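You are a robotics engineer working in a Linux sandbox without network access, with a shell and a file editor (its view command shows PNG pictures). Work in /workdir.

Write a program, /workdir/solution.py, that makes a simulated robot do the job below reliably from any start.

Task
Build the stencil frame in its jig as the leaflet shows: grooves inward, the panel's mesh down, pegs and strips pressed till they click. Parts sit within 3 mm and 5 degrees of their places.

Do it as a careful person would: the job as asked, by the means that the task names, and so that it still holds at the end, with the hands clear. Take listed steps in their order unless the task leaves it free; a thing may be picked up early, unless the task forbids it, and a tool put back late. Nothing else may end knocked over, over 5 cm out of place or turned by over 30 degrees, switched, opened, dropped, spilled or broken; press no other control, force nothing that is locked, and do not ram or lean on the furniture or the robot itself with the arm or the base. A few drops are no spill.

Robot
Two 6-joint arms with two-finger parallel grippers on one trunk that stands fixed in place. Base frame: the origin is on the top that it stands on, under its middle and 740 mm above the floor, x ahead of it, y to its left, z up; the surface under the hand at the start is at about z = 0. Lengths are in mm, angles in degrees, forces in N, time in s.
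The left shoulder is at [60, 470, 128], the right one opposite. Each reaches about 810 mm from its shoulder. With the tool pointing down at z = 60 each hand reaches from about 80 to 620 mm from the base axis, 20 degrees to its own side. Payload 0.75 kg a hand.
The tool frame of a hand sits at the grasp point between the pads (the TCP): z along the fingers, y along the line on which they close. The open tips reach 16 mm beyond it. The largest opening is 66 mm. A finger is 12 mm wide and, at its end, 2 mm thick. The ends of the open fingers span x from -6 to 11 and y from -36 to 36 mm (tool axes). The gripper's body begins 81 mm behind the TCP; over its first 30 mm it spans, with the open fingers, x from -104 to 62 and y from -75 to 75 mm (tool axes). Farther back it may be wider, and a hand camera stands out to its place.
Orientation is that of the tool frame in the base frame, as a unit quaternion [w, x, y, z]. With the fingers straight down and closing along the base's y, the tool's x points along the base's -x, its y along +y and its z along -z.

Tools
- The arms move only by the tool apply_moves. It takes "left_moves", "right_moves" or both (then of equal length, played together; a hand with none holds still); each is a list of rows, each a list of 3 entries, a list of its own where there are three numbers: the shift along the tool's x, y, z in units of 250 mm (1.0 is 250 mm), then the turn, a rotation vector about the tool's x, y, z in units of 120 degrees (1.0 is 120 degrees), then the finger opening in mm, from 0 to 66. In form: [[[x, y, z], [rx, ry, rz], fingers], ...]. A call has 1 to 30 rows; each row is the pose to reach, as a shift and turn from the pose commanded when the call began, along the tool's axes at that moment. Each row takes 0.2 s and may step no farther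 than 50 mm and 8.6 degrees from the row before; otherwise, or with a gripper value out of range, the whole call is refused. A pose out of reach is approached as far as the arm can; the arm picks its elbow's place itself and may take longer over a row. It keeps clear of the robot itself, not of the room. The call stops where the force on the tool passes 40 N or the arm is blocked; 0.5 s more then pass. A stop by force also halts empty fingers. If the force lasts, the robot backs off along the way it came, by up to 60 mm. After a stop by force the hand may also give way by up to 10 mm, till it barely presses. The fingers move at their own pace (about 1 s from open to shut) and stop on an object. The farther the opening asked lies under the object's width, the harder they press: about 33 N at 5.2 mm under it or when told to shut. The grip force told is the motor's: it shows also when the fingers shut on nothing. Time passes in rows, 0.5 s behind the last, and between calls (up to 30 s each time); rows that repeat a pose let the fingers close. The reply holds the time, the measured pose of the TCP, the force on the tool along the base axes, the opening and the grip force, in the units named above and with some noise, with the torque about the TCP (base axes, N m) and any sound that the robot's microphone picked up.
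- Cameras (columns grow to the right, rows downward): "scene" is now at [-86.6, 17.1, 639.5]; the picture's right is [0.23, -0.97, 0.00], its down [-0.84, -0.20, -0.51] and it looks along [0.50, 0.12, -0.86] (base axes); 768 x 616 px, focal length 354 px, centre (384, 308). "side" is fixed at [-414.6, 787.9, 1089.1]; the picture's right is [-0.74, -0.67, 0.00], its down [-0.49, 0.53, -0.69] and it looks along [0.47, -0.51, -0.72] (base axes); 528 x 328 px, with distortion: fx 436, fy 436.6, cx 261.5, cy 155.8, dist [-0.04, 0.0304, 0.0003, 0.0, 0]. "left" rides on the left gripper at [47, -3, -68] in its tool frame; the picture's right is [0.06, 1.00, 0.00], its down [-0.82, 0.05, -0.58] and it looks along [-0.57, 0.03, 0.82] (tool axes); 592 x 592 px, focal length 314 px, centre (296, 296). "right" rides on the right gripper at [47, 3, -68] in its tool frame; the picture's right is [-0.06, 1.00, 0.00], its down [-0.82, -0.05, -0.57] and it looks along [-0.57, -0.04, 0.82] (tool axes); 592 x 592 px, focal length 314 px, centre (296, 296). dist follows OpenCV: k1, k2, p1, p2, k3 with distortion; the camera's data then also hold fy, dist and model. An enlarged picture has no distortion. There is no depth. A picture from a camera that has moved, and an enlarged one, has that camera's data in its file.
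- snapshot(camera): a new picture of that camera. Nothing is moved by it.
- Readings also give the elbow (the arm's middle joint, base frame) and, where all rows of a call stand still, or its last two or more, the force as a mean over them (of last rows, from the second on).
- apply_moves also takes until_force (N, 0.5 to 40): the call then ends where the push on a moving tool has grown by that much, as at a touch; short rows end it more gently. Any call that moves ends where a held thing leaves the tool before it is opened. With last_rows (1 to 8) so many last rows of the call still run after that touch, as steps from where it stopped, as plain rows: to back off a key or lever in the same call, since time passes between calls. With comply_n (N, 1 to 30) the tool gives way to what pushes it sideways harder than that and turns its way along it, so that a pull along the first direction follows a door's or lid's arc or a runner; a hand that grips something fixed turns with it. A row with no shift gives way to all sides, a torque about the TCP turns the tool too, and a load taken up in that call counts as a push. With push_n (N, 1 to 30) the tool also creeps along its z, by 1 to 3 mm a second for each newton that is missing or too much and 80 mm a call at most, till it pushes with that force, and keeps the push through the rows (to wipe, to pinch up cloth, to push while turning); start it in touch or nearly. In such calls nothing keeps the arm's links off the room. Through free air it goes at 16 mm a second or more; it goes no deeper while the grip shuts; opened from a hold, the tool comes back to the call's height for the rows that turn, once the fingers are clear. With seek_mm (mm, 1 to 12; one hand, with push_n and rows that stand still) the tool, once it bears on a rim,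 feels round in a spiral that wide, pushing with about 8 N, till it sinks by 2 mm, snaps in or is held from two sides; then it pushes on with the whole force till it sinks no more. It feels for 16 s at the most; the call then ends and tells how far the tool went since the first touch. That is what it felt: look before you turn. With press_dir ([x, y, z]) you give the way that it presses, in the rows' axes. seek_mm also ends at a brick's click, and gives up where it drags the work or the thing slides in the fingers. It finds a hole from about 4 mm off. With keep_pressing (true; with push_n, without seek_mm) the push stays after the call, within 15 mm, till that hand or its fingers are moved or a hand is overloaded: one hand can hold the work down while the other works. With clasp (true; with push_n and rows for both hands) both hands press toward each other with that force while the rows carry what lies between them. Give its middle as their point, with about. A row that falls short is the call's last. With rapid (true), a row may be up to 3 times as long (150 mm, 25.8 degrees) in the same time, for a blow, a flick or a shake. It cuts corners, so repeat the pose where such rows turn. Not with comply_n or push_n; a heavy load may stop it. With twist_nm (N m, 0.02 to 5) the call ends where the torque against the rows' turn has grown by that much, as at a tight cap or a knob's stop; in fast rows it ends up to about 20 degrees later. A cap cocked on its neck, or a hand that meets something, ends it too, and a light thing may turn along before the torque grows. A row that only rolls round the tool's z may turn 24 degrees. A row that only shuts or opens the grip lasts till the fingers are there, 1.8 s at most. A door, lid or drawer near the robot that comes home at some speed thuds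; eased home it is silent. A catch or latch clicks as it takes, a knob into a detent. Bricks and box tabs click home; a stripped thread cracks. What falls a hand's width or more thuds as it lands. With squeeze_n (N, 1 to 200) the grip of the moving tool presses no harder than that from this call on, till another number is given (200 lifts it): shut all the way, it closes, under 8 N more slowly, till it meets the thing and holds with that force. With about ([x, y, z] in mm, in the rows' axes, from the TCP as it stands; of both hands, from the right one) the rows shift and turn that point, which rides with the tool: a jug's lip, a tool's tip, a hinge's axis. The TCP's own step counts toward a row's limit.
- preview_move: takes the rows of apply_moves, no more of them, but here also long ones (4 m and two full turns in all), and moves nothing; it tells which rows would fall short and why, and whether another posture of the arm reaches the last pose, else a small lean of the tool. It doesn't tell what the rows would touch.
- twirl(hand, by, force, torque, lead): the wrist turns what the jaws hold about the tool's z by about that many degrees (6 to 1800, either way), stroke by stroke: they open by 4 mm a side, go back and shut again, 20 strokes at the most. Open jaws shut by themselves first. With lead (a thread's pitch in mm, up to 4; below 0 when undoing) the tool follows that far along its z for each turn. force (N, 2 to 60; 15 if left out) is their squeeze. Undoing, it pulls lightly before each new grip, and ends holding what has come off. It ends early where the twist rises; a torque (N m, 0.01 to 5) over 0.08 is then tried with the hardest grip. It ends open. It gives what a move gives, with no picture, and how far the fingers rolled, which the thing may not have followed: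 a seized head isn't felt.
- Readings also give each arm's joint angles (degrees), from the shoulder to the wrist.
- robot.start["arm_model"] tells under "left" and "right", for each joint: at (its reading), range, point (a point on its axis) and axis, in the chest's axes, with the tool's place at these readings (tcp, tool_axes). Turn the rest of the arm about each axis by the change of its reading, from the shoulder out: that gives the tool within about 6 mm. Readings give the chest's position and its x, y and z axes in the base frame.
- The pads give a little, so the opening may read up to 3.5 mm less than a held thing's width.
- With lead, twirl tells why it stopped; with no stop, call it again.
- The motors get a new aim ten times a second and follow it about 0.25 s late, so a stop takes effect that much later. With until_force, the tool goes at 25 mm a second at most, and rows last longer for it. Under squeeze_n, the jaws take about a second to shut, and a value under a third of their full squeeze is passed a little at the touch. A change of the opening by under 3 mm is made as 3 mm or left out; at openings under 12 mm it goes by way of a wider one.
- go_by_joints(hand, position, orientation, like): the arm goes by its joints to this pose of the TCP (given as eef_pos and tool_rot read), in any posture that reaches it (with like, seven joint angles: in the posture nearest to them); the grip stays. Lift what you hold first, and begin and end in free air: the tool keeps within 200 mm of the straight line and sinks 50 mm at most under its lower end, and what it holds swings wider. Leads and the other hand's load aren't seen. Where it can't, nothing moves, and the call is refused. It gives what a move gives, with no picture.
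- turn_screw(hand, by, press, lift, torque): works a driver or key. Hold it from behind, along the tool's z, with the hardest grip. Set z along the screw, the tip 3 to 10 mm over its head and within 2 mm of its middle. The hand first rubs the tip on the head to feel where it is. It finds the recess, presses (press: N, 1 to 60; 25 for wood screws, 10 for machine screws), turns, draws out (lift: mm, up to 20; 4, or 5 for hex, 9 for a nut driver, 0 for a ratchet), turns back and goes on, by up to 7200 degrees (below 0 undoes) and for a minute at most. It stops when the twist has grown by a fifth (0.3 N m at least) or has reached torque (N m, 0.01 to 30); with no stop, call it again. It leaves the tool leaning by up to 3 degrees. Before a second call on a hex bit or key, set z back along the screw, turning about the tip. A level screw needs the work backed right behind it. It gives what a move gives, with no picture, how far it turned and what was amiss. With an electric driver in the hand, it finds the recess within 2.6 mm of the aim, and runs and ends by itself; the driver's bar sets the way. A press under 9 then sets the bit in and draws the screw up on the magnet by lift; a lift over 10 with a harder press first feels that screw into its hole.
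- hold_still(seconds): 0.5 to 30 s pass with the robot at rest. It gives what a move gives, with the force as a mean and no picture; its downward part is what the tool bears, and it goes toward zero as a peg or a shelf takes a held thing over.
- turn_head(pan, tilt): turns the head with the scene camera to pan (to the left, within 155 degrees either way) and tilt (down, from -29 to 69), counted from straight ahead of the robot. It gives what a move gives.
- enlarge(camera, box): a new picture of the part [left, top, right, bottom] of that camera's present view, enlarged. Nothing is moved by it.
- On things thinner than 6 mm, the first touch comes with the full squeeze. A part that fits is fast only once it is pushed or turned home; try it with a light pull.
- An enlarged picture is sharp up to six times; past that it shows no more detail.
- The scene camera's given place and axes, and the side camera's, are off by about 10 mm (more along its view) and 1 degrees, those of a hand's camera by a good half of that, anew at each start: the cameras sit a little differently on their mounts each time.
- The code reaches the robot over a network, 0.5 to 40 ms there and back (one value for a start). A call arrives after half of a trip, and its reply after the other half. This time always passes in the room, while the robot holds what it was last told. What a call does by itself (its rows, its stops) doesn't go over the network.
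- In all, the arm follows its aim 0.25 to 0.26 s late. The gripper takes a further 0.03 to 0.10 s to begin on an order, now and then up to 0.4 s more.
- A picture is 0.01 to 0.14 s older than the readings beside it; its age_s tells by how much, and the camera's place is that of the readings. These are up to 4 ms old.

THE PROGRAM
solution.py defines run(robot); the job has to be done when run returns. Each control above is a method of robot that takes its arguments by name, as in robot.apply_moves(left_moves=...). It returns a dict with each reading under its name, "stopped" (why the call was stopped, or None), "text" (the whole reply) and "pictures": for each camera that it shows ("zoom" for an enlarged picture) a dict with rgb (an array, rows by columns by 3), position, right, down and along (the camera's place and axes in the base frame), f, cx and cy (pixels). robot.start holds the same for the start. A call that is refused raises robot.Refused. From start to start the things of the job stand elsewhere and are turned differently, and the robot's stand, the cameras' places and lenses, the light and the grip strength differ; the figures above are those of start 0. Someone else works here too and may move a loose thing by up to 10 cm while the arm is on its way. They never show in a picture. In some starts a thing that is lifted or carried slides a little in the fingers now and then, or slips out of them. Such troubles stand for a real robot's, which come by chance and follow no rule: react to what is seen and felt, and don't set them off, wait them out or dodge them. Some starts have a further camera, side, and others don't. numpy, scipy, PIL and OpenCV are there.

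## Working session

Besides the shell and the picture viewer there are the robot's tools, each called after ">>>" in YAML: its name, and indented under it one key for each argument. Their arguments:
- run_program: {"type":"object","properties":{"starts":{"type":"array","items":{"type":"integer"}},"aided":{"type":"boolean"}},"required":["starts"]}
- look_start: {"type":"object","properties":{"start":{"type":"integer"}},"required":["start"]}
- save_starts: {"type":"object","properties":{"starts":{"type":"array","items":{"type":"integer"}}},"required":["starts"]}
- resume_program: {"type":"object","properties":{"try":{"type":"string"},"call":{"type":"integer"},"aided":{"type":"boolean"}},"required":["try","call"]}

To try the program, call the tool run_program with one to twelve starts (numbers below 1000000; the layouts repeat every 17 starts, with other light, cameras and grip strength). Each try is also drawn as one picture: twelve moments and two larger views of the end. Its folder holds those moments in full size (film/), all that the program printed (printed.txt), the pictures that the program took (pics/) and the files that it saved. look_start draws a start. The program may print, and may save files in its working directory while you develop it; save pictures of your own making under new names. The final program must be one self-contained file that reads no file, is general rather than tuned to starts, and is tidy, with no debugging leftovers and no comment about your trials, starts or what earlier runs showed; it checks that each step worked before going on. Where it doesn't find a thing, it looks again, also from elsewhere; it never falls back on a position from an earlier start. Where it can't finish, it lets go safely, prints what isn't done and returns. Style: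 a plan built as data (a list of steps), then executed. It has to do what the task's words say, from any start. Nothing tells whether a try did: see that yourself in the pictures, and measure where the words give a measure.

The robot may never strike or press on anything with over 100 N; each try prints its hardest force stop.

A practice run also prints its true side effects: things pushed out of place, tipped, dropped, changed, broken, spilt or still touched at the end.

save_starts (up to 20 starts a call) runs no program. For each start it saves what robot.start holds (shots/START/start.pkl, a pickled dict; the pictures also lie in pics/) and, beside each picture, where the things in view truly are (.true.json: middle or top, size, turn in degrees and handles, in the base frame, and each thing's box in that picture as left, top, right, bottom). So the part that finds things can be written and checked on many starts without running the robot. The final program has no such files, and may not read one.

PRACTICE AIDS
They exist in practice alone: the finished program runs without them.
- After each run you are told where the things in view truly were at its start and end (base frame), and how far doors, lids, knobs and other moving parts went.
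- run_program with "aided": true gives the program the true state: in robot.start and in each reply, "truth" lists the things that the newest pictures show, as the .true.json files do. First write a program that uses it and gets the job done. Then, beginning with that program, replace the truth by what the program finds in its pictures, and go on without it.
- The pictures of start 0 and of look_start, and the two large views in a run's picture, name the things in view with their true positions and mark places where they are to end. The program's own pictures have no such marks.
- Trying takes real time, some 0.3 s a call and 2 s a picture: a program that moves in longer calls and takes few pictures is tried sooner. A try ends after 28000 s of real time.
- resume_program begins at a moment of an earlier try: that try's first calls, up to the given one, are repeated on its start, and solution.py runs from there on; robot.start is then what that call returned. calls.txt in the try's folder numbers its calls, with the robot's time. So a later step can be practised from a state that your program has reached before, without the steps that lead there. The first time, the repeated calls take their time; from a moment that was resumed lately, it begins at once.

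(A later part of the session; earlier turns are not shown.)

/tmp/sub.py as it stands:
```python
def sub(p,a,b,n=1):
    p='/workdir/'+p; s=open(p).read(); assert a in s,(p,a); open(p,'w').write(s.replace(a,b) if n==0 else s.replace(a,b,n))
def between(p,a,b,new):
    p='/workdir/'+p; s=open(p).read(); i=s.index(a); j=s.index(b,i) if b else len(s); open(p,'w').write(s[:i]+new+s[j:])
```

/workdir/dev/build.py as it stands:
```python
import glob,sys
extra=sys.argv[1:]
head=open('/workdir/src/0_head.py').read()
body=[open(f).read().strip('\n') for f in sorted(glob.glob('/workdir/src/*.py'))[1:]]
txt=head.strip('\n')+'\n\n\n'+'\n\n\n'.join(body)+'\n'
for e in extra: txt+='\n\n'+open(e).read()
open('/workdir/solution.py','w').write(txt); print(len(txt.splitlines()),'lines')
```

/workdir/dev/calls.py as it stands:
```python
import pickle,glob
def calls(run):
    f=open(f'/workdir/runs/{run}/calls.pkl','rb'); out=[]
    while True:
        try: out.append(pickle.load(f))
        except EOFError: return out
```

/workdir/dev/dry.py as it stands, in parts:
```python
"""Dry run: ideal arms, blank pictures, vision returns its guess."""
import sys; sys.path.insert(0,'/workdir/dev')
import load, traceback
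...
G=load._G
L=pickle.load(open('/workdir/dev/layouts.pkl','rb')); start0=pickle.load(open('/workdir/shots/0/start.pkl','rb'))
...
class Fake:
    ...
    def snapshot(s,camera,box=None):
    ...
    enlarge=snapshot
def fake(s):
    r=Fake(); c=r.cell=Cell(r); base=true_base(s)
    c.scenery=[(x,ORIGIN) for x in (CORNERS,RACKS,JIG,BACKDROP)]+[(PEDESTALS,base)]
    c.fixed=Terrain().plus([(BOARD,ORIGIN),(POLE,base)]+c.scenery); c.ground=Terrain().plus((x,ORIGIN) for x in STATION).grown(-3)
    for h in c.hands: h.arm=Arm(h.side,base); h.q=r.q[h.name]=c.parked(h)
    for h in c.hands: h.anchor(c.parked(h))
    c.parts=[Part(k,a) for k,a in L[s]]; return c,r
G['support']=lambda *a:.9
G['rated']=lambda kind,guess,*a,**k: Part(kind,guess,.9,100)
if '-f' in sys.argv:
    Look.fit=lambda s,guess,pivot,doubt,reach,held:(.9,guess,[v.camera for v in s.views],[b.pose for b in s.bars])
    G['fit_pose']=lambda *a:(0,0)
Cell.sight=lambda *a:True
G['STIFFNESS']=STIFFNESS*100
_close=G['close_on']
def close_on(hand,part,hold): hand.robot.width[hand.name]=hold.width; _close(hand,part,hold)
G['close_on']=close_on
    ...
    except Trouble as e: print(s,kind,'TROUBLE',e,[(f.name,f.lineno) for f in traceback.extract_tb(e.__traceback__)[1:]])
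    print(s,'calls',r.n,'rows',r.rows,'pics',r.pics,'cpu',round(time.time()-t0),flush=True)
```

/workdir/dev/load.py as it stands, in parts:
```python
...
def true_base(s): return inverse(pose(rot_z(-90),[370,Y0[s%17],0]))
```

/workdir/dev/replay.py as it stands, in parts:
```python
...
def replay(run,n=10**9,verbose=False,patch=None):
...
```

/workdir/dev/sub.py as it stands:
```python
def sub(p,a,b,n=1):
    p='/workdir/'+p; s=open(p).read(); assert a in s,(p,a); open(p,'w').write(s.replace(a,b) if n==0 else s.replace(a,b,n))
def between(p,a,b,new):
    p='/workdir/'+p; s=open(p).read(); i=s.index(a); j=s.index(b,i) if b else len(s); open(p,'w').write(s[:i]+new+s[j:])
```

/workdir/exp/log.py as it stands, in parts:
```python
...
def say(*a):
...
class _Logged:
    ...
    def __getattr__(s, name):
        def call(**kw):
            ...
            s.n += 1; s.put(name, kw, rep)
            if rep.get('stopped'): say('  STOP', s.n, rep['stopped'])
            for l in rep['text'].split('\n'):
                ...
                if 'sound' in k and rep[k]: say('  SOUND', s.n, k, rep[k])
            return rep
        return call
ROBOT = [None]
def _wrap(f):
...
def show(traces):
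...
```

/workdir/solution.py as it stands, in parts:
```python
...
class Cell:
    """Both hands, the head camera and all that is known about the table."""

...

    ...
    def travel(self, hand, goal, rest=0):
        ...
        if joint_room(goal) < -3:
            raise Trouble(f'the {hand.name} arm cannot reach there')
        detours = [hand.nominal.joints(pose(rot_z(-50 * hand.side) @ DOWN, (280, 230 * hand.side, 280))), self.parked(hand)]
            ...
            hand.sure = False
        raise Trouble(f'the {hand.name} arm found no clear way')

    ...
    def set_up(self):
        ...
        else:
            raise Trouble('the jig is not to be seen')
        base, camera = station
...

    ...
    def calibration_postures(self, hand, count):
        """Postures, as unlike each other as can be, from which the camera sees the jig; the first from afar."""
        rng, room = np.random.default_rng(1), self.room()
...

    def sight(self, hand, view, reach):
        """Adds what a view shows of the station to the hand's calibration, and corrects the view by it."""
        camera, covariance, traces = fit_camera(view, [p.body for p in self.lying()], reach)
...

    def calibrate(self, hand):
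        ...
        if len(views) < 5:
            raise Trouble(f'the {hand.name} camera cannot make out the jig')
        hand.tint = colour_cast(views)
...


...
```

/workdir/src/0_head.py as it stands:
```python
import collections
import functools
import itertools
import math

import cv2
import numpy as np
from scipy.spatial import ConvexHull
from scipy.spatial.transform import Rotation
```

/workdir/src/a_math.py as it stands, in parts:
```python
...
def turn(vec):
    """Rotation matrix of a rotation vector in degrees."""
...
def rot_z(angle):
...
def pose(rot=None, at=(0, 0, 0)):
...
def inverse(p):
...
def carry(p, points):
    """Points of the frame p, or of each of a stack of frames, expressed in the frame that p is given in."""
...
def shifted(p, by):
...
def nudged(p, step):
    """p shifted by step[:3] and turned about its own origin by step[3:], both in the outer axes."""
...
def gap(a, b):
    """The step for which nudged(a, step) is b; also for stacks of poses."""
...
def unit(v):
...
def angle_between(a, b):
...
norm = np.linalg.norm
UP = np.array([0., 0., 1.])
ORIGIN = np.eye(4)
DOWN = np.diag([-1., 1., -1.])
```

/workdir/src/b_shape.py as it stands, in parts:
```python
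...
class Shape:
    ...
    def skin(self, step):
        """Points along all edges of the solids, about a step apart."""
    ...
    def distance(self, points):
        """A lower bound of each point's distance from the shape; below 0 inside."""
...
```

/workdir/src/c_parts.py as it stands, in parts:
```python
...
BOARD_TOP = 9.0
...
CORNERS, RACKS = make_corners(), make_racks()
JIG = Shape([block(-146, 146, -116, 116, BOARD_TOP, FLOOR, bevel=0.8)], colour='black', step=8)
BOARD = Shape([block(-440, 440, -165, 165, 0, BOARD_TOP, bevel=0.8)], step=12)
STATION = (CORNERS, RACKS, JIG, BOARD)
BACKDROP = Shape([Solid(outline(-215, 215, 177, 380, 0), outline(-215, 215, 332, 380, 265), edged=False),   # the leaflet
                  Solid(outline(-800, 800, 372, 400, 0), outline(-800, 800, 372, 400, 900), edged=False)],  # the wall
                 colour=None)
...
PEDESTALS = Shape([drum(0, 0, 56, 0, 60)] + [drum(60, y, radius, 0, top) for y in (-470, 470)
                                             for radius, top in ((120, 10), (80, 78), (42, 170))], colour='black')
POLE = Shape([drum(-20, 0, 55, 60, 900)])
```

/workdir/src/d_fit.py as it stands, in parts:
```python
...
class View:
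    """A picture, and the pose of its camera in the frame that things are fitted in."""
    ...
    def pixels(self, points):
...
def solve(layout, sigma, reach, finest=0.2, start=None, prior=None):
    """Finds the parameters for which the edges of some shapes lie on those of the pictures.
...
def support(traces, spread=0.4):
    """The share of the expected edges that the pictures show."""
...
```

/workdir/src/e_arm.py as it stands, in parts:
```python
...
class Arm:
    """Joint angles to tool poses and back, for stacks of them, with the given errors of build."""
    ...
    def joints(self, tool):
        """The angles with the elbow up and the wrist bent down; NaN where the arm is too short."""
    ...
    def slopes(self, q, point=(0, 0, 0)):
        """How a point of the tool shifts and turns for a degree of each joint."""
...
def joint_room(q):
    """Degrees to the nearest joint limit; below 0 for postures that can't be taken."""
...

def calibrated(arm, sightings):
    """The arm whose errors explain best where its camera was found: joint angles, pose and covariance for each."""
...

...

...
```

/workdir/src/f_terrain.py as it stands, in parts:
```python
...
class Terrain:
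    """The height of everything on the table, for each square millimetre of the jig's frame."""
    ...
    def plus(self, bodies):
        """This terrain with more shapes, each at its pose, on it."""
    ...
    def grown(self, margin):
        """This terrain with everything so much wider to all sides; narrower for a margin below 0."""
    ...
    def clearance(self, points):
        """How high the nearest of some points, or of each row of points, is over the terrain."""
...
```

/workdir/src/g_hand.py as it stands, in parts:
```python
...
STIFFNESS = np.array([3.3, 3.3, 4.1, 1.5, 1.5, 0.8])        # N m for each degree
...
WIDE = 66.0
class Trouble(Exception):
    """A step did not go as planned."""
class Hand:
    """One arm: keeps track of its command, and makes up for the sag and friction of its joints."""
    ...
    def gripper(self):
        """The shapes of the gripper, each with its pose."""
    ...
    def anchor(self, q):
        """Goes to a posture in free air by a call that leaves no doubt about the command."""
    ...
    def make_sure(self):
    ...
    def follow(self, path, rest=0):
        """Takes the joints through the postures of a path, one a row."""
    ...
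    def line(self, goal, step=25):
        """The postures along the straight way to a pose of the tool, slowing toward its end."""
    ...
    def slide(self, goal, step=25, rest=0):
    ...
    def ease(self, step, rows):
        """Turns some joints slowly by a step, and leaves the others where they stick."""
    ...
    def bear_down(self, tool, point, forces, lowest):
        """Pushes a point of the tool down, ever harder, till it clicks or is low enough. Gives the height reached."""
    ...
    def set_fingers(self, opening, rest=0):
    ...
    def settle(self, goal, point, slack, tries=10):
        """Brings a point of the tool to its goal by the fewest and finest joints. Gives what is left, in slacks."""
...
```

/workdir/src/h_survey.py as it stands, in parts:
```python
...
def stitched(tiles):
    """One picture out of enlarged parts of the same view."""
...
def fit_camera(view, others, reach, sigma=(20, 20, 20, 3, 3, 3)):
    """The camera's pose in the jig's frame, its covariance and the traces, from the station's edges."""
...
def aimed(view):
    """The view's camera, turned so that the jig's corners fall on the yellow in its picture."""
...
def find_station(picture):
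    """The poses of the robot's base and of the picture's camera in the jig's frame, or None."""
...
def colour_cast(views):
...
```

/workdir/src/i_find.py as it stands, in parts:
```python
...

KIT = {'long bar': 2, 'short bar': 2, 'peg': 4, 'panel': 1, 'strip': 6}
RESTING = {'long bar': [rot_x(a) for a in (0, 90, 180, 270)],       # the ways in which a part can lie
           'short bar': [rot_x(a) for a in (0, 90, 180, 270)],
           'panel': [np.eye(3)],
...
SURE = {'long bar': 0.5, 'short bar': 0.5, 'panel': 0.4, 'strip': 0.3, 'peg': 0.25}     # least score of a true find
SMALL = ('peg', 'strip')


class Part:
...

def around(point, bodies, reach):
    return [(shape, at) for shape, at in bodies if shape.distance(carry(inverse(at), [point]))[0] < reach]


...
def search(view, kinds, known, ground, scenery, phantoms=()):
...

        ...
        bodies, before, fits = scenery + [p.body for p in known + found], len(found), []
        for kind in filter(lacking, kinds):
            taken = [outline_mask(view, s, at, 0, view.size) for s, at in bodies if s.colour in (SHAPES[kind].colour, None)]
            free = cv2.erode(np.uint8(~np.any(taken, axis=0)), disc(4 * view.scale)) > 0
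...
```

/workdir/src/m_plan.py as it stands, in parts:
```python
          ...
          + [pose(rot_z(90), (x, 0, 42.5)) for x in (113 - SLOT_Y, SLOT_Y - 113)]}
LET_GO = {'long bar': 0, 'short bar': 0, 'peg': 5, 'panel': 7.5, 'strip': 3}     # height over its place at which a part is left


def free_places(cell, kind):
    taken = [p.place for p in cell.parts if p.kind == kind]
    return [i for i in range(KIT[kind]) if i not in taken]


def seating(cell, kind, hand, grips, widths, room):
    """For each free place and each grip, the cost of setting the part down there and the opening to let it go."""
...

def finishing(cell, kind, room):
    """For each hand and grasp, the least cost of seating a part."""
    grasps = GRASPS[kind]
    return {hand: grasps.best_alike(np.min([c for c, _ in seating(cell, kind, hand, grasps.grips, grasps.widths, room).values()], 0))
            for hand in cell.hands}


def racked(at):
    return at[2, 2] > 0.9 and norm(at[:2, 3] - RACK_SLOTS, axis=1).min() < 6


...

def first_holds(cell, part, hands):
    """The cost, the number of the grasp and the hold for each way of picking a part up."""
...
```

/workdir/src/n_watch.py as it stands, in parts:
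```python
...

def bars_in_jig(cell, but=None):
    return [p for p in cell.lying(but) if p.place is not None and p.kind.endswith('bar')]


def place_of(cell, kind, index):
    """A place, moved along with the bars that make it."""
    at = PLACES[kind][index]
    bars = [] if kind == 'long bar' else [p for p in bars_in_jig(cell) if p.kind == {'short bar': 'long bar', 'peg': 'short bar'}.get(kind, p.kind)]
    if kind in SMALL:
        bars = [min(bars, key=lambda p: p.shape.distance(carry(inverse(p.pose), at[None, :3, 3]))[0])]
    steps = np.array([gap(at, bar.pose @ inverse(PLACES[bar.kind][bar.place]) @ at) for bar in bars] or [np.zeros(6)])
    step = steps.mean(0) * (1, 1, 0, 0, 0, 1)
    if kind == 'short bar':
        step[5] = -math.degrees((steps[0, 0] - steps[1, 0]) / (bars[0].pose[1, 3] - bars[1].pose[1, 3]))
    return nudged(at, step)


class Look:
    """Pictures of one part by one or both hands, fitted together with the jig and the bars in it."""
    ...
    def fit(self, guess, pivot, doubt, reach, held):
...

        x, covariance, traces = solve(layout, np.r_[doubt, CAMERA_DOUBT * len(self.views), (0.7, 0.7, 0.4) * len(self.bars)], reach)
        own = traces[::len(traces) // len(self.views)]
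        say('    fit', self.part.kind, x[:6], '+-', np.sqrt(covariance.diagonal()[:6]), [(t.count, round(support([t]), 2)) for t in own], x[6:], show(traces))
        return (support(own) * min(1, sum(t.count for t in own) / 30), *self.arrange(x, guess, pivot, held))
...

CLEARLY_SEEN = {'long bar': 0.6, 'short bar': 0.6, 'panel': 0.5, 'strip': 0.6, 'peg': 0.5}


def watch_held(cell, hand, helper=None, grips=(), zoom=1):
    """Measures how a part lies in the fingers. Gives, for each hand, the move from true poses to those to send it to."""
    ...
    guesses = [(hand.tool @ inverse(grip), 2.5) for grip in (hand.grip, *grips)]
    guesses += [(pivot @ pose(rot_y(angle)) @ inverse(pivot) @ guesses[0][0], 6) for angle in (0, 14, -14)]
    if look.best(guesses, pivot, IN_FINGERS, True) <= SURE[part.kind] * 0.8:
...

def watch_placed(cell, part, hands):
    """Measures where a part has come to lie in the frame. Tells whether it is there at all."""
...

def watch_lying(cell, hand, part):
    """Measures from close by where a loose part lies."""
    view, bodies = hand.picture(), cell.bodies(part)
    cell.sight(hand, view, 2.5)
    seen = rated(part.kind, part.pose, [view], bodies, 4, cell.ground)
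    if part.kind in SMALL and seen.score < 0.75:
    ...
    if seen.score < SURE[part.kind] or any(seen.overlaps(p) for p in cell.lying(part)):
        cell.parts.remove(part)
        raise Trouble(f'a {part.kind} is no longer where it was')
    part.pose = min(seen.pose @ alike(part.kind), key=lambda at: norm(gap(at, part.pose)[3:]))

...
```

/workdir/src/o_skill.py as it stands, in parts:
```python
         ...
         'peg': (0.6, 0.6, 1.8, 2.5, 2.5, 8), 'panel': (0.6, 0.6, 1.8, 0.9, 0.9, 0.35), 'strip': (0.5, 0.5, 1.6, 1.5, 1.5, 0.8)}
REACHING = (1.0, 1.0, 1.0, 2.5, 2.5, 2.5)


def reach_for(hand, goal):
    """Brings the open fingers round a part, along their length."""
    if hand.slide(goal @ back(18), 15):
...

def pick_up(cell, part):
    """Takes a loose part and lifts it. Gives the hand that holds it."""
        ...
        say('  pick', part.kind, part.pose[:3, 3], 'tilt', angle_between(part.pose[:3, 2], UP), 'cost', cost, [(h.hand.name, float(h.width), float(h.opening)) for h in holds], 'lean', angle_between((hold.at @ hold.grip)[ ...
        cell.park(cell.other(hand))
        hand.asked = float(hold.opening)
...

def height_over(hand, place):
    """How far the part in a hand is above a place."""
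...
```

```bash
cd /workdir && cat > src/l_cell.py <<'E'
# ---------------------------------------------------------------- the robot and what it knows

class Cell:
    """Both hands, the head camera and all that is known about the table."""

    def __init__(self, robot):
        self.robot = robot
        self.hands = [Hand(robot, name) for name in ('left', 'right')]
        self.parts = []
        self.phantoms = []          # parts that were not found again from close by
        self.mishaps = []           # where things went wrong
        self.base = None            # the poses of the robot's base and of its head camera in the jig's frame
        self.head = None
        self.calibrated = []
        self.inspected = False
        self.rng = np.random.default_rng(1)

    def other(self, hand):
        return self.hands[hand is self.hands[0]]

    # -- what is where

    def lying(self, but=None):
        return [p for p in self.parts if p is not but and all(p is not h.held for h in self.hands)]

    def loose(self, kind=None):
        return [p for p in self.lying() if p.place is None and kind in (None, p.kind)]

    def seated(self, kind=None):
        return [p for p in self.parts if p.place is not None and kind in (None, p.kind)]

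    def fast(self, part):
        """Whether a part has clicked, or is held by one that has."""
        return part.place is not None and any(p.home and (p is part or part.kind not in SMALL and part.touches(p, 3)) for p in self.parts)

    def unseat(self, part):
        """Counts a part as loose again, and with it those that rest on it."""
        for above in self.seated():
            if ORDER.index(above.kind) > ORDER.index(part.kind) and above.touches(part, 3) and not self.fast(above):
                self.unseat(above)
        part.place = None

    def bodies(self, but=None):
        return self.scenery + [p.body for p in self.lying(but)]

    def room(self, but=None):
        return Room(self.fixed.plus(p.body for p in self.lying(but)))

    def ground(self):
        """What loose parts may lie on."""
        return Terrain().plus([(shape, ORIGIN) for shape in STATION] + [p.body for p in self.seated()]).grown(-3)

    def mishaps_near(self, part):
        return sum(norm(point - part.pose[:3, 3]) < 20 for point in self.mishaps)

    # -- getting about

    @staticmethod
    def parked(hand):
        return hand.nominal.joints(pose(rot_z(15 * hand.side) @ DOWN, (311, 537 * hand.side, 300)))

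    def beside(self, hand):
        """The other hand's gripper and load."""
        other = self.other(hand)
        return other.gripper() + ([(other.held.shape, other.tool @ inverse(other.grip))] if other.held else [])

    def travel(self, hand, goal, rest=0):
        """Takes a hand to a posture, clear of the table, the other hand and its load; higher if it meets something."""
        if joint_room(goal) < -3:
            raise Trouble(f'the {hand.name} arm cannot reach there')
        detours = [hand.nominal.joints(pose(rot_z(-50 * hand.side) @ DOWN, (280, 230 * hand.side, 280))), self.parked(hand)]
        for least_lift in (0, 35, 70):
            hand.make_sure()
            rows = route(hand, goal, self.room(), self.beside(hand), detours, least_lift)
            if rows is None:
                break
            if hand.follow(rows, rest) and np.abs(hand.q - goal).max() < 4:
                return
            hand.sure = False
        raise Trouble(f'the {hand.name} arm found no clear way')

    def park(self, hand):
        if np.abs(hand.q - self.parked(hand)).max() > 4:
            self.travel(hand, self.parked(hand))

    def outlooks(self, hand, marks, nearest, farthest, upward=0.0):
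        """Postures, well over the table, whose camera has one of some marks in the middle of its view or so far up in it."""
        room, reach = self.room(), self.rng.uniform(nearest, farthest, 1500)
        tools = np.array([pose(turn(np.r_[self.rng.normal(0, 24, 2), 0]) @ rot_z(self.rng.uniform(0, 360)) @ DOWN) for _ in reach])
        cameras = tools @ hand.arm.mount
        sight = cameras[:, :3, :3] @ unit((0, -upward, 1))
        tools = shifted(tools, self.rng.choice(marks, len(reach)) - cameras[:, :3, 3] - sight * reach[:, None])
        postures = hand.arm.joints(tools)
        good = np.flatnonzero((joint_room(postures) > 8) & (sight[:, 2] < -0.6))
        good = good[(room.for_fingers(tools[good], WIDE, 45) > 55) & (room.for_arm(hand.arm, postures[good]) > 70)
                    & (room.wider(45).clearance(carry(tools[good], PALM_SKIN)) > 40)]
        return postures[good], reach[good], -sight[good, 2]

    # -- looking over the table

    def head_picture(self):
        """An enlarged picture of the part of the head camera's view that shows the table."""
        low, high = np.clip([self.table_pixels.min(0), self.table_pixels.max(0)], 0, self.head_size)
        counts = np.ceil((high - low) / self.head_size * 3.6).astype(int)
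        tile = np.ceil(self.head_size * ((high - low + 4 * counts) / counts / self.head_size).max())
        xs, ys = (np.linspace(a, b - side, n).clip(0, size - side) for a, b, side, n, size in zip(low, high, tile, counts, self.head_size))
        boxes = [np.r_[x, y, (x, y) + tile].astype(int).tolist() for y in ys for x in xs]
        return stitched([self.robot.enlarge(camera='scene', box=box)['pictures']['zoom'] for box in boxes])

    def head_view(self):
        for hand in self.hands:
            self.park(hand)
        return View(self.head_picture(), self.head, tint=self.head_tint)

    def find_jig(self):
        """Takes the arms out of the view, and finds the jig and the parts."""
        for hand in self.hands:
            hand.anchor(self.parked(hand))
        for pan, tilt in ((0, 52), (0, 44), (20, 52), (-20, 52)):
            self.robot.turn_head(pan=pan, tilt=tilt)
            whole = View(self.robot.snapshot(camera='scene')['pictures']['scene'])
            self.head_size = whole.size
            self.table_pixels = whole.pixels([(x, y, 20) for x, y in ((40, 430), (200, 660), (750, 660)) for y in (y, -y)])
            picture = self.head_picture()
            station = find_station(picture)
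            if station:
                break
        else:
            raise Trouble('the jig is not to be seen')
        base, camera = station
        self.head_tint = colour_cast([View(picture, camera)])
        self.head = fit_camera(View(picture, camera, tint=self.head_tint), [], 1.5)[0]
        self.scenery = [(shape, ORIGIN) for shape in (CORNERS, RACKS, JIG, BACKDROP)] + [(PEDESTALS, base)]
        self.fixed = Terrain().plus([(BOARD, ORIGIN), (POLE, base)] + self.scenery)
        self.base = base
        for hand in self.hands:
            hand.arm = Arm(hand.side, base)
        self.survey(View(picture, self.head, tint=self.head_tint))

    def still_there(self, part, view, ground):
        """Whether a view shows a part where it is thought to be."""
        if part.place is None:
            again, leeway = rated(part.kind, part.pose, [view], self.bodies(part), 2, ground), 6
        else:
            again, leeway = rated(part.kind, part.pose, [view], self.bodies(part), 2, sigma=(3, 3, 0.2, 0.2, 0.2, 2)), 3
        say('    there', part.kind, part.place, again.score, gap(part.pose, again.pose))
        return again.score > 0.8 * SURE[part.kind] and norm(gap(again.pose, part.pose)[:3]) < leeway

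    def survey(self, view):
        """Keeps the parts that a view of the whole table still shows, and seeks the others in it."""
        ground = self.ground()
        for part in [p for p in self.parts if not self.fast(p) and not self.still_there(p, view, ground)]:
            self.unseat(part)
            self.parts.remove(part)
        for kinds in (('long bar', 'short bar', 'panel'), ('strip',), ('peg',)):
            self.parts += search(view, kinds, self.parts, self.ground(), self.scenery, self.phantoms)
        say('  survey', [(p.kind, p.pose[:3, 3].round().astype(int).tolist(), round(p.score, 2)) for p in self.loose()])

    def look_around(self, kind):
        """Seeks a part with the hands' cameras, from over every stretch of the table; first where something last went wrong."""
        spots = carry(self.base, [(x, y, 10) for x in (110, 270, 430, 590) for y in np.linspace(-550, 550, 7)])
        last = self.mishaps[-1] if self.mishaps else np.zeros(3)
        for spot in spots[np.argsort(norm(spots - last, axis=1))]:
            hand = min(self.hands, key=lambda h: norm(h.arm.foot[:3, 3] - spot))
            postures, _, steepness = self.outlooks(hand, [spot], 230, 290, 0.4)
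            if len(postures):
                self.park(self.other(hand))
                hand.asked = WIDE
                self.travel(hand, postures[np.argmin(np.abs(postures - hand.q).max(1) / 400 - steepness)], 3)
                view = hand.picture()
                self.sight(hand, view, 3)
                self.parts += search(view, [kind], self.parts, self.ground(), self.scenery)
                say('  around', spot, len(self.loose(kind)))
                if self.loose(kind):
                    return
        raise Trouble(f'a {kind} is nowhere to be seen')

    # -- calibration

    def calibration_postures(self, hand, count):
        """Postures, as unlike each other as can be, from which the camera sees the jig; the first from afar."""
        marks = np.array([(0, 0, 30), (-hand.side * 110, 70, 30), (-hand.side * 110, -70, 30), (hand.side * 90, 0, 30)])
        postures, reach, steepness = self.outlooks(hand, marks, 190, 340)
        chosen, spread = [postures[np.argmax(reach + 400 * steepness)]], np.array([20, 20, 30, 35, 25, 70])
        while len(chosen) < count:
            chosen.append(postures[norm((postures[:, None] - chosen) / spread, axis=2).min(1).argmax()])
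        ordered = [chosen.pop(0)]
        while chosen:
            ordered.append(chosen.pop(np.abs(chosen - ordered[-1]).max(1).argmin()))
        return ordered

    def sight(self, hand, view, reach):
        """Adds what a view shows of the station to the hand's calibration, and corrects the view by it."""
        camera, covariance, traces = fit_camera(view, [p.body for p in self.lying()], reach)
        good = support(traces) > 0.4 and sum(t.count for t in traces) > 40
        if good:
            hand.sightings.append((hand.q, camera, covariance))
            hand.arm = calibrated(hand.arm, hand.sightings)[0]
        view.camera = hand.tool @ hand.arm.mount
        return good

    def calibrate(self, hand):
        """Measures how an arm and its camera are really built."""
        views = []
        for q in self.calibration_postures(hand, 9):
            self.travel(hand, q)
            view = hand.picture()
            view.camera = aimed(view) if len(views) < 4 else view.camera
            if self.sight(hand, view, 8 if len(views) < 5 else 4):
                views.append(view)
        say('  calibrated', hand.name, len(views))
        if len(views) < 5:
            hand.arm, hand.sightings = Arm(hand.side, self.base), []
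            raise Trouble(f'the {hand.name} camera cannot make out the jig')
        hand.tint = colour_cast(views)
        self.calibrated.append(hand)
        self.park(hand)
E
python3 - <<'E'
import sys; sys.path.insert(0,'/workdir/dev')
from sub import *
sub('src/i_find.py',"SMALL = ('peg', 'strip')\n","SMALL = ('peg', 'strip')\nORDER = list(KIT)\n")
sub('src/i_find.py','''

def around(point''','''
    def touches(self, other, margin):
        return any(a.shape.distance(carry(inverse(a.pose) @ b.pose, b.shape.skin(5))).min() < margin
                   for a, b in ((self, other), (other, self)))


def around(point''')
sub('src/m_plan.py',"'panel': 7.5, 'strip': 3}","'panel': 9, 'strip': 3}")
sub('src/m_plan.py',"{'long bar': 0, 'short bar': 0, 'peg': 5,","{'long bar': 1.3, 'short bar': 1.3, 'peg': 5,")
between('src/m_plan.py','def free_places','def seating','''def free_places(cell, kind):
    taken = [p.place for p in cell.seated(kind)]
    return [i for i, at in enumerate(PLACES[kind]) if i not in taken and not any(Part(kind, at).overlaps(p) for p in cell.loose())]


''')
between('src/m_plan.py','def finishing','def racked','''def finishing(cell, kind, room):
    """For each hand and grasp, the least cost of seating a part."""
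    grasps, out = GRASPS[kind], {}
    for hand in cell.hands:
        costs = [costs for costs, _ in seating(cell, kind, hand, grasps.grips, grasps.widths, room).values()]
        out[hand] = grasps.best_alike(np.min(costs + [np.inf + grasps.costs], 0))
    return out


''')
between('src/m_plan.py','def first_holds',None,'''def first_holds(cell, part):
    """The cost, the number of the grasp and the hold for each way of picking a part up; shuffled where that has failed."""
    grasps, room, out = GRASPS[part.kind], cell.room(part), []
    poses, extras = zip(*attitudes(part))
    for hand in cell.hands:
        costs, openings = np.moveaxis([standing(hand, at @ grasps.grips, grasps.widths, room) for at in poses], 1, 0)
        costs = costs + np.array(extras)[:, None] + grasps.costs
        costs += cell.mishaps_near(part) * (cell.rng.uniform(0, 2) + cell.rng.uniform(0, 2, len(grasps.costs)))
        out += [(costs[k, i], i, Hold(hand, grasps.grips[i], grasps.widths[i], openings[k, i], poses[k]))
                for i, k in enumerate(costs.argmin(0)) if np.isfinite(costs[k, i])]
    return out


def plan_pick(cell, part, onward):
    """The first hold on a lying part: one from which it can go on to a place, if that is wanted and possible."""
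    room, firsts = cell.room(part), first_holds(cell, part)
    if not firsts:
        raise Trouble(f'there is no way to take a {part.kind}')
    if onward:
        finish = finishing(cell, part.kind, room)
        cost, holds = chain_of_holds(part.kind, [(c, finish[hold.hand][i], hold) for c, i, hold in firsts], finish, cell.hands, room)
        say('  pick', part.kind, part.pose[:3, 3], 'tilt', angle_between(part.pose[:3, 2], UP), 'cost', cost, [(h.hand.name, float(h.width), float(h.opening), round(angle_between((h.at @ h.grip)[:3, 2], -UP))) for h in holds or ()])
        if holds:
            return holds[0]
    return min(firsts, key=lambda first: first[0])[2]


def covered(cell, part):
    """Whether another part lies on this one."""
    return cell.room(part).terrain.clearance(carry(part.pose, part.shape.skin(5))) < -4 and any(
        other.pose[2, 3] > part.pose[2, 3] + 2 and other.touches(part, 2) for other in cell.loose())


def next_part(cell, kind):
    """The part to take next: any that strays in the jig, else the easiest of a kind, else one that is in its way."""
    def effort(part):
        return min((cost for cost, _, _ in first_holds(cell, part)), default=np.inf) + 6 * covered(cell, part) + 3 * cell.mishaps_near(part)

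    strays = [p for p in cell.loose() if (np.abs(carry(p.pose, p.shape.skin(10))[:, :2]) < (131, 101)).all(1).any()]
    for parts in (strays, cell.loose(kind)):
        efforts = [effort(p) for p in parts]
        if np.isfinite(efforts).any():
            return parts[np.argmin(efforts)]
    nearest = [p for p in cell.loose() if any(p is not w and p.touches(w, 25) for w in cell.loose(kind)) and np.isfinite(effort(p))]
    if not nearest:
        raise Trouble(f'there is no way to take a {kind}')
    return min(nearest, key=effort)


def resting_place(cell, hand):
    """A pose of the tool, and an opening, at which the part in a hand can be let go just over a bare spot of the table."""
    part, room, rng, count = hand.held, cell.room(), cell.rng, 6000
    turns = np.array([rot_z(yaw) @ RESTING[part.kind][i] @ rot_z(roll * (part.kind == 'peg')) @ hand.grip[:3, :3] for yaw, roll, i
                      in zip(*rng.uniform(0, 360, (2, count)), rng.integers(len(RESTING[part.kind]), size=count))])
    turns[::2] = Rotation.from_rotvec(rng.normal(0, 0.3, (count // 2, 3))).as_matrix() @ turns[::2]
    tools = np.tile(ORIGIN, (count, 1, 1))
    tools[:, :3, :3], tools[:, :3, 3] = turns, carry(cell.base, rng.uniform((130, -400, 0), (560, 400, 0), (count, 3)))
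    tools = tools[tools[:, 2, 2] < -0.4]
    skins = carry(tools @ inverse(hand.grip), part.shape.skin(8))
    under = room.terrain.clearance(skins)
    lift = np.maximum(1.5 - under, 1 - room.for_fingers(tools, hand.width + 14, 4))
    bare = (room.wider(35).clearance(skins) > under - 1) & (skins[..., 2].min(1) - under < BOARD_TOP + 1)
    tools, fall = shifted(tools, lift[:, None] * UP)[bare], (under + lift)[bare]
    costs, openings = standing(hand, tools, np.full(len(tools), hand.width), room)
    poses = tools @ inverse(hand.grip)
    costs += fall / 2 + np.array([oddness(part.kind, at) for at in poses]) / 3 + 3 * (poses[:, 2, 2] < 0.9) * (part.kind != 'peg')
    costs += norm(carry(inverse(cell.base), poses[:, :3, 3])[:, :2] - (300, 0), axis=1) / 150
    if not np.isfinite(costs).any():
        raise Trouble(f'there is no room to put a {part.kind} down')
    return tools[costs.argmin()], openings[costs.argmin()]
''')
# ---- watch
between('src/n_watch.py','def bars_in_jig','class Look','''def bars_in_jig(cell, but=None):
    return [p for p in cell.seated() if p is not but and p.kind.endswith('bar')]


def place_of(cell, kind, index, makers=None):
    """A place, moved along with the bars that make it."""
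    at = PLACES[kind][index]
    bars = [p for p in bars_in_jig(cell) if p.kind in (makers or MADE_BY[kind])]
    if kind in SMALL:
        bars = [min(bars, key=lambda p: p.shape.distance(carry(inverse(p.pose), at[None, :3, 3]))[0])]
    steps = np.array([gap(at, bar.pose @ inverse(PLACES[bar.kind][bar.place]) @ at) for bar in bars] or [np.zeros(6)])
    step = steps.mean(0) * (1, 1, 0, 0, 0, 1)
    if kind == 'short bar':
        step[5] = -math.degrees((steps[0, 0] - steps[1, 0]) / (bars[0].pose[1, 3] - bars[1].pose[1, 3]))
    return nudged(at, step)


''')
sub('src/n_watch.py','''

def bars_in_jig''','''BARS = ('long bar', 'short bar')
MADE_BY = {'long bar': (), 'short bar': ('long bar',), 'peg': ('short bar',), 'panel': BARS, 'strip': BARS}
CLEARLY_SEEN = {'long bar': 0.65, 'short bar': 0.65, 'panel': 0.65, 'strip': 0.65, 'peg': 0.6}


def bars_in_jig''')
sub('src/n_watch.py',"""CLEARLY_SEEN = {'long bar': 0.6, 'short bar': 0.6, 'panel': 0.5, 'strip': 0.6, 'peg': 0.5}


""","")
sub('src/n_watch.py',"p.kind.endswith('bar')]","p.kind in BARS]")
sub('src/n_watch.py',"say('    fit', self.part.kind, x[:6], '+-', np.sqrt(covariance.diagonal()[:6]), [(t.count, round(support([t]), 2)) for t in own], x[6:], show(traces))","say('    fit', x[:6], [(t.count, round(support([t]), 2)) for t in own], 'cam', np.abs(x[6:9]).max(), show(traces))")
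sub('src/n_watch.py',"x, covariance, traces = solve(layout, np.r_[doubt","x, _, traces = solve(layout, np.r_[doubt")
sub('src/n_watch.py',"for angle in (0, 14, -14)]","for angle in (0, 14, -14, 30, -30)]")
sub('src/n_watch.py','''    view, bodies = hand.picture(), cell.bodies(part)
''','''    view, bodies, ground = hand.picture(), cell.bodies(part), cell.ground()
''')
sub('src/n_watch.py',"cell.ground)","ground)",0)
sub('src/n_watch.py','''        cell.parts.remove(part)
''','''        cell.parts.remove(part)
        cell.phantoms.append(part)
''')
between('src/n_watch.py','def watch_placed','def watch_lying','''def watch_seated(cell, part, hands):
    """Measures where a part has come to lie in the frame."""
    guesses = [(part.pose, 2.5), (part.pose, 6), (shifted(part.pose, 6 * UP), 8)]
    if Look(cell, part, hands).best(guesses, part.pose, ON_ITS_OWN, False) <= SURE[part.kind] * 0.8:
        raise Trouble(f'the {part.kind} is not to be seen in its place')


''')
# ---- skills
sub('src/o_skill.py','''REACHING = (1.0, 1.0, 1.0, 2.5, 2.5, 2.5)
''','''REACHING = (1.0, 1.0, 1.0, 2.5, 2.5, 2.5)
LAYING = (0.33, 0.33, 1.0, 0.6, 0.6, 0.16)
NUDGES = np.array([(0, 0, 0), (0, 0, 0), (0, 0, 0), (0.6, 0.6, 0), (-0.6, -0.6, 0), (0.6, -0.6, 0), (-0.6, 0.6, 0), (0, 0, 0)])
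FORCES = (5, 9, 13, 17, 21, 25, 29, 33)
''')
between('src/o_skill.py','def pick_up','        cell.park(cell.other(hand))','''def pick_up(cell, part, onward):
    """Takes a loose part and lifts it. Gives the hand that holds it."""
    for _ in range(4):
        hold = plan_pick(cell, part, onward)
        hand = hold.hand
''')
between('src/o_skill.py','def height_over',None,'''def set_down(cell, hand):
    """Lays the part in a hand on a bare spot of the table."""
    tool, opening = resting_place(cell, hand)
    say('  set down', hand.held.kind, (tool @ inverse(hand.grip))[:3, 3], (tool @ inverse(hand.grip))[2, :3])
    cell.park(cell.other(hand))
    cell.travel(hand, hand.arm.joints(shifted(tool, 35 * UP)))
    hand.slide(tool, 6, 1)
    let_go(hand, opening)


def let_go(hand, opening):
    hand.held.pose, hand.held = hand.tool @ inverse(hand.grip), None
    hand.set_fingers(opening, 1)
    hand.slide(hand.tool @ back(STAND_BACK), 12, 3)


def height_over(hand, place):
    """How far the part in a hand is above a place."""
    return (hand.tool @ inverse(hand.grip))[2, 3] - place[2, 3]


def off_place(shape, at, place):
    """How far a shape's corners are at the most from those at a place: sideways and in height."""
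    steps = carry(at, shape.box) - carry(place, shape.box)
    return norm(steps[:, :2], axis=1).max(), np.abs(steps[:, 2]).max()


def foot_of(hand):
    """The middle of the held part's underside, in the tool's axes."""
    return carry(inverse(hand.grip), hand.held.shape.low * Z)


def enter(hand, place):
    """Lines a part up just over its place and lowers it gently. Gives how deep it went in."""
    kind, foot = hand.held.kind, foot_of(hand)
    q = hand.arm.joints(shifted(place, (ENTRY[kind] - 0.5) * UP) @ hand.grip)
    down = np.array([0, -1 / hand.arm.slopes(q, foot)[2, 1], 0, 0, 0, 0])      # the shoulder alone lowers it most exactly
    hover = hand.arm.tool(q - 3.5 * down)
    hand.slide(hover, 6)
    left = hand.settle(hover, foot, SLACK[kind])
    say('    hover', left, gap(hover @ pose(at=foot), hand.tool @ pose(at=foot)))
    hand.ease(down * (height_over(hand, place) - ENTRY[kind] + 5), 4)
    say('    enter', height_over(hand, place) - ENTRY[kind], gap(place, hand.tool @ inverse(hand.grip)), carry(hand.tool, foot)[:2] - place[:2, 3])
    return ENTRY[kind] - height_over(hand, place)


def push_in(hand, place):
    """Pushes a peg or a strip in as far as the fingers may go. Tells whether it went."""
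    kind, foot = hand.held.kind, foot_of(hand)
    if kind == 'peg':       # bring its tip over the lower bar's hole
        over = shifted(place, 11.5 * UP) @ hand.grip
        hand.slide(over, 3)
        left = hand.settle(over, foot, SLACK[kind], 5)
        say('    lower', left, gap(over @ pose(at=foot), hand.tool @ pose(at=foot)))
    lowest = place[2, 3] + hand.held.shape.low[2] + LET_GO[kind] + 1
    tool = shifted(place, min(height_over(hand, place), 8) * UP) @ hand.grip
    return carry(hand.tool, foot)[2] < lowest or hand.bear_down(tool, foot, FORCES[:6], lowest) < lowest or hand.clicked


def seat(cell, hand, index, turned, opening):
    """Puts the part in a hand into a place and lets it go."""
    part, helper, kind = hand.held, cell.other(hand), hand.held.kind
    over = shifted(place_of(cell, kind, index) @ turned, (ENTRY[kind] + 7) * UP)
    cell.park(helper)
    cell.travel(hand, hand.arm.joints(shifted(over, 18 * UP) @ hand.grip))
    hand.slide(over @ hand.grip, 10, 3)
    helper.asked, hand.clicked = WIDE, False
    view = viewpoint(cell, helper, hand, hand.q, over[:3, 3] + (part.shape.low[2] - 1) * UP)
    watchers = [hand] + [helper] * (view is not None)
    if view is not None:
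        cell.travel(helper, view, 3)

    def aim():
        """Looks, and gives the place as the hand has to be sent to it, by the upper and by the lower bar."""
        frame = watch_held(cell, *watchers, zoom=2 if kind in SMALL else 1)[hand]
        return [frame @ place_of(cell, kind, index, makers) @ turned for makers in (None, ('long bar',) if kind == 'peg' else None)]

    for nudge in NUDGES:
        place, lower = aim()
        depth = enter(hand, shifted(place, nudge))
        if kind in SMALL:
            say('    holes', (lower - place)[:2, 3])
            if depth > (2.5 if kind == 'peg' else 0.5) and push_in(hand, shifted(lower, nudge)):
                break
        elif depth > 2.5:
            hand.slide(shifted(place, (LET_GO[kind] + 0.7) * UP) @ hand.grip, 4, 3)
            place = shifted(aim()[0], LET_GO[kind] * UP)
            if off_place(part.shape, hand.tool @ inverse(hand.grip), place)[1] < 4.5:
                left = hand.settle(place @ hand.grip, foot_of(hand), np.multiply(LAYING, 2 if kind == 'panel' else 1), 14)
                say('    lay', left, gap(place, hand.tool @ inverse(hand.grip)))
                break
        hand.slide(shifted(hand.tool, (over[2, 3] - (hand.tool @ inverse(hand.grip))[2, 3]) * UP), 5, 3)
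        hand.make_sure()
    else:
        raise Trouble(f'a {kind} will not go in')
    left_at = LET_GO[kind] if kind in SMALL and not hand.clicked else 0
    part.place, part.home = index, hand.clicked and kind in SMALL
    try:
        let_go(hand, opening)
    finally:
        part.pose = shifted(place_of(cell, kind, index) @ turned, left_at * UP)
    if kind not in SMALL:
        check_seated(cell, part, part.pose, watchers)


def check_seated(cell, part, place, watchers):
    """Counts a bar or the panel as loose again unless it lies flat and well enough for what follows."""
    watch_seated(cell, part, watchers)
    aside, height = off_place(part.shape, part.pose, place)
    say('    seated', aside, height, gap(place, part.pose))
    if height > 2.5 or aside > (2.5 if part.kind == 'panel' else 1.1 + 0.3 * part.tries):
        part.tries += 1
        cell.unseat(part)
    else:
        part.pose = nudged(place, gap(place, part.pose) * (1, 1, 0, 0, 0, 1))


def bring(cell, part):
    """Takes a part that is in a hand to a free place, from hand to hand if need be."""
    for _ in range(6):
        hand = next(h for h in cell.hands if h.held)
        room, turns = cell.room(), alike(part.kind)
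        ways = seating(cell, part.kind, hand, turns @ hand.grip, np.full(len(turns), hand.width), room)
        cost, index, k = min(((costs.min(), index, costs.argmin()) for index, (costs, _) in ways.items()), default=(np.inf, 0, 0))
        start = Hold(hand, hand.grip, hand.width, None, None)
        total, holds = chain_of_holds(part.kind, [(0, cost, start)], finishing(cell, part.kind, room), cell.hands, room)
        say('  plan', hand.name, cost, total, index, holds and [(h.hand.name, float(h.width), round(angle_between(h.grip[:3, 2], -UP))) for h in holds])
        if holds is None:
            break
        if len(holds) == 1:
            return seat(cell, hand, index, turns[k], ways[index][1][k])
        hand_over(cell, hand, holds[1])
    raise Trouble(f'a {part.kind} cannot be brought to its place')


def fit_part(cell, kind):
    """Fetches a part of a kind and seats it, or else clears away one that is in the way."""
    if not cell.loose(kind):
        cell.survey(cell.head_view())
    if not cell.loose(kind):
        cell.look_around(kind)
    part = next_part(cell, kind)
    origin = part.pose[:3, 3]
    try:
        hand = pick_up(cell, part, part.kind == kind)
    except Trouble:
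        cell.mishaps.append(origin)
        raise
    if part.kind == kind:
        bring(cell, part)
    else:
        set_down(cell, hand)


def pressing_pose(cell, point, noise):
    """The hand, and the pose of its tool, that can best press down on a point with shut fingers."""
    tools = np.array([pose(turn(rot_z(way) @ X * lean) @ rot_z(yaw) @ DOWN) for yaw in range(0, 360, 30)
                      for lean in range(0, 41, 10) for way in range(0, 360 if lean else 1, 30)])
    ends = carry(tools, [(x, y, 16) for x in (-1.45, 8.45) for y in (-2.1, 2.1)])
    lowest = ends[..., 2] < ends[..., 2].min(1, keepdims=True) + 0.4
    tools = shifted(tools, point - (ends * lowest[..., None]).sum(1) / lowest.sum(1, keepdims=True))
    room, ways = cell.room(), []
    for hand in cell.hands:
        costs = standing(hand, shifted(tools, 9 * UP), np.zeros(len(tools)), room)[0] + 8 * (1 + tools[:, 2, 2])
        costs += np.nan_to_num(np.abs(hand.arm.joints(tools) - hand.q).max(1)) / 100 + cell.rng.uniform(0, noise)
        ways.append((costs.min(), hand, tools[costs.argmin()]))
    cost, hand, tool = min(ways, key=lambda way: way[0])
    if not np.isfinite(cost):
        raise Trouble('neither hand can press there')
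    return hand, tool


def press_part(cell, kind):
    """Presses a peg or a strip down till it clicks."""
    part = next(p for p in cell.seated(kind) if not p.home)
    along = (0, 0, 14, -14)[part.tries % 4] * (kind == 'strip')
    top = carry(part.pose, (along, 0, part.shape.high[2]))
    home = PLACES[kind][part.place][2, 3] + part.shape.high[2]
    hand, tool = pressing_pose(cell, top, 3 * part.tries)
    tip = carry(inverse(tool), top)
    cell.park(cell.other(hand))
    hand.asked, hand.clicked = 0.0, False
    cell.travel(hand, hand.arm.joints(shifted(tool, 25 * UP)))
    hand.slide(shifted(tool, 4 * UP), 10)
    hand.settle(shifted(tool, 4 * UP), tip, (1, 1, 2, 4, 4, 8), 4)
    proud = hand.bear_down(tool, tip, FORCES, home - 4) - home
    say('    pressed', hand.clicked, proud)
    part.pose = shifted(part.pose, (home - top[2] + (0 if hand.clicked else max(proud, 0))) * UP)
    part.tries += 1
    part.home = hand.clicked or part.tries > 2 and abs(proud) < 1.3
    hand.slide(shifted(hand.tool, 25 * UP), 12)
    if not part.home:
        if part.tries > 3:
            part.place, part.tries = None, 0
        raise Trouble(f'a {kind} has not clicked')
''')
E
cat > src/p_job.py <<'E'
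# ---------------------------------------------------------------- the job

Step = collections.namedtuple('Step', 'name action done')
PATIENCE = 9        # how often a step is begun before the job is given up


def free_hands(cell):
    """After a trouble: empties both hands and takes them out of the way."""
    for hand in cell.hands:
        part, hand.held = hand.held, None
        if part:
            hand.set_fingers(0, 4)
            if hand.opening > 2:
                hand.held, hand.width = part, hand.opening
            else:
                cell.parts.remove(part)
                cell.mishaps.append(hand.tool[:3, 3] * (1, 1, 0))
    for hand in sorted(cell.hands, key=lambda h: h.held is not None):
        if hand.held:
            set_down(cell, hand)
        elif cell.room().for_travel(hand, hand.q[None], cell.beside(hand))[0] < 15:
            path = hand.line(hand.tool @ back(STAND_BACK), 12)
            hand.follow([hand.q] + list(itertools.takewhile(lambda q: joint_room(q) > -3, path)))
        cell.park(hand)


def inspect(cell):
    """With both hands clear, looks whether everything is still in its place."""
    view = cell.head_view()
    for part in cell.parts:
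        if not cell.still_there(part, view, None):
            print(f'A {part.kind} cannot be made out in its place.')
    cell.inspected = True


def build_plan(cell):
    """The steps in the leaflet's order, each with the test of whether it is done."""
    plan = [Step('find the jig and the parts', cell.find_jig, lambda: cell.base is not None)]
    plan += [Step(f'calibrate the {hand.name} arm', functools.partial(cell.calibrate, hand), lambda h=hand: h in cell.calibrated)
             for hand in cell.hands]
    for kind, count in KIT.items():
        for number in range(1, count + 1):
            plan.append(Step(f'seat {kind} {number}', functools.partial(fit_part, cell, kind),
                             lambda k=kind, n=number: len(cell.seated(k)) >= n))
            if kind in SMALL:
                plan.append(Step(f'press {kind} {number} till it clicks', functools.partial(press_part, cell, kind),
                                 lambda k=kind, n=number: sum(p.home for p in cell.seated(k)) >= n))
    return plan + [Step('clear the hands and look the frame over', functools.partial(inspect, cell), lambda: cell.inspected)]


def execute(cell, plan):
    """Always does the first step that isn't done; after a trouble it first frees the hands and looks again."""
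    begun, troubled = collections.Counter(), False
    while (step := next((s for s in plan if not s.done()), None)) and begun[step] < PATIENCE:
        begun[step] += 1
        try:
            if troubled and cell.base is not None:
                free_hands(cell)
                cell.survey(cell.head_view())
            troubled = False
            say('STEP', step.name, cell.robot.n, cell.robot.clock)
            step.action()
        except Exception as trouble:
            print(f'{step.name}: {trouble}')
            say('TROUBLE', step.name, trouble, cell.robot.n, blame(trouble))
            troubled = True


def run(robot):
    cell = Cell(robot)
    plan = build_plan(cell)
    execute(cell, plan)
    undone = [step.name for step in plan if not step.done()]
    for _ in range(3 if undone and cell.base is not None else 0):
        with contextlib.suppress(Trouble, robot.Refused):
            free_hands(cell)
            break
    print('Not done: ' + '; '.join(undone) if undone else 'The frame is built.')
E
sed -i 's/^import functools/import contextlib\nimport functools/' src/0_head.py
python3 - <<'E'
import sys; sys.path.insert(0,'/workdir/dev')
from sub import *
between('exp/log.py',"            if rep.get('stopped'): say","            return rep\n","""            if rep.get('stopped'): say('  STOP', s.n, rep['stopped'][:95])
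            if rep.get('heard'): say('  HEARD', s.n, rep['heard'])
""")
open('/workdir/exp/log.py','a').write('''def blame(e):
    return [(f.name, f.lineno) for f in _traceback.extract_tb(e.__traceback__)[1:]] if isinstance(e, Trouble) else _traceback.format_exc()
run = _wrap(run)
''')
between('dev/dry.py',"def fake(s)","G['support']","""def fake(s):
    r=Fake(); r.clock=0; c=r.cell=Cell(r); base=c.base=true_base(s); c.calibrated=c.hands
    c.scenery=[(x,ORIGIN) for x in (CORNERS,RACKS,JIG,BACKDROP)]+[(PEDESTALS,base)]
    c.fixed=Terrain().plus([(BOARD,ORIGIN),(POLE,base)]+c.scenery)
    for h in c.hands: h.arm=Arm(h.side,base); h.q=r.q[h.name]=c.parked(h)
    for h in c.hands: h.anchor(c.parked(h))
    c.parts=[Part(k,a) for k,a in L[s]]; return c,r
G['blame']=lambda e:[(f.name,f.lineno) for f in traceback.extract_tb(e.__traceback__)[1:]] if isinstance(e,Trouble) else traceback.format_exc()
G['say']=lambda *a: print(*[round(float(x),2) if isinstance(x,(float,np.floating)) else x for x in a]) if V or a[0]=='TROUBLE' else None
Cell.head_view=lambda c:[c.park(h) for h in c.hands]
G['search']=lambda *a:[]
_bear=Hand.bear_down
def bear(h,tool,point,forces,lowest):
    z=_bear(h,tool,point,forces,lowest); h.clicked=h.held is None; return z
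Hand.bear_down=bear
""")
sub('dev/dry.py',"G['STIFFNESS']=STIFFNESS*100\n","")
between('dev/dry.py',"    try:\n        for kind","    print(s,'calls'","""    if '-d' in sys.argv:
        _bring=G.setdefault('_bring',G['bring']); seen=set()
        def flaky(cell,part):
            if id(part) not in seen: seen.add(id(part)); raise Trouble('test')
            _bring(cell,part)
        G['bring']=flaky
    plan=build_plan(c); execute(c,plan); print([p.name for p in plan if not p.done()],end=' ')
""")
E
OMP_NUM_THREADS=1 python3 dev/dry.py -f 2 6 2>&1 | tail -30
```

```text
[] 2 calls 385 rows 3221 pics 104 cpu 23
[] 6 calls 357 rows 2920 pics 92 cpu 24
```

```bash
cd /workdir && python3 - <<'E'
import sys; sys.path.insert(0,'/workdir/dev')
from sub import *
between('src/p_job.py',"        begun[step] += 1\n","\n\ndef run","""        try:
            if troubled:
                free_hands(cell)
                cell.survey(cell.head_view())
                troubled = False
            else:
                say('STEP', step.name, cell.robot.n, cell.robot.clock)
                begun[step] += 1
                step.action()
        except Exception as trouble:
            print(f'{step.name}: {trouble}')
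            say('TROUBLE', step.name, trouble, cell.robot.n, blame(trouble))
            begun[step] += troubled
            troubled = cell.base is not None
""")
E
(OMP_NUM_THREADS=1 python3 dev/dry.py -f -d 0 13 2>&1 | grep -v "test" | cut -c1-300 | tail -30) & (OMP_NUM_THREADS=1 python3 dev/dry.py -f 1 3 4 5 7 8 9 10 11 12 13 14 15 16 0 2>&1 | cut -c1-300 | tail -30); wait
```

```text
[] 0 calls 542 rows 4481 pics 122 cpu 30
[] 13 calls 547 rows 4477 pics 121 cpu 30
[] 1 calls 382 rows 3283 pics 104 cpu 22
[] 3 calls 358 rows 2873 pics 99 cpu 17
[] 4 calls 359 rows 2877 pics 99 cpu 15
[] 5 calls 351 rows 2751 pics 91 cpu 19
[] 7 calls 382 rows 3188 pics 104 cpu 23
[] 8 calls 379 rows 3186 pics 104 cpu 21
[] 9 calls 369 rows 3059 pics 100 cpu 19
[] 10 calls 370 rows 3146 pics 100 cpu 22
[] 11 calls 374 rows 3072 pics 100 cpu 21
[] 12 calls 385 rows 3256 pics 104 cpu 21
[] 13 calls 394 rows 3238 pics 103 cpu 18
[] 14 calls 378 rows 3060 pics 104 cpu 15
[] 15 calls 370 rows 3079 pics 96 cpu 25
[] 16 calls 383 rows 3283 pics 100 cpu 23
[] 0 calls 386 rows 3214 pics 104 cpu 20
```

```bash
cd /workdir
python3 dev/build.py exp/log.py
```

```text
2324 lines
```

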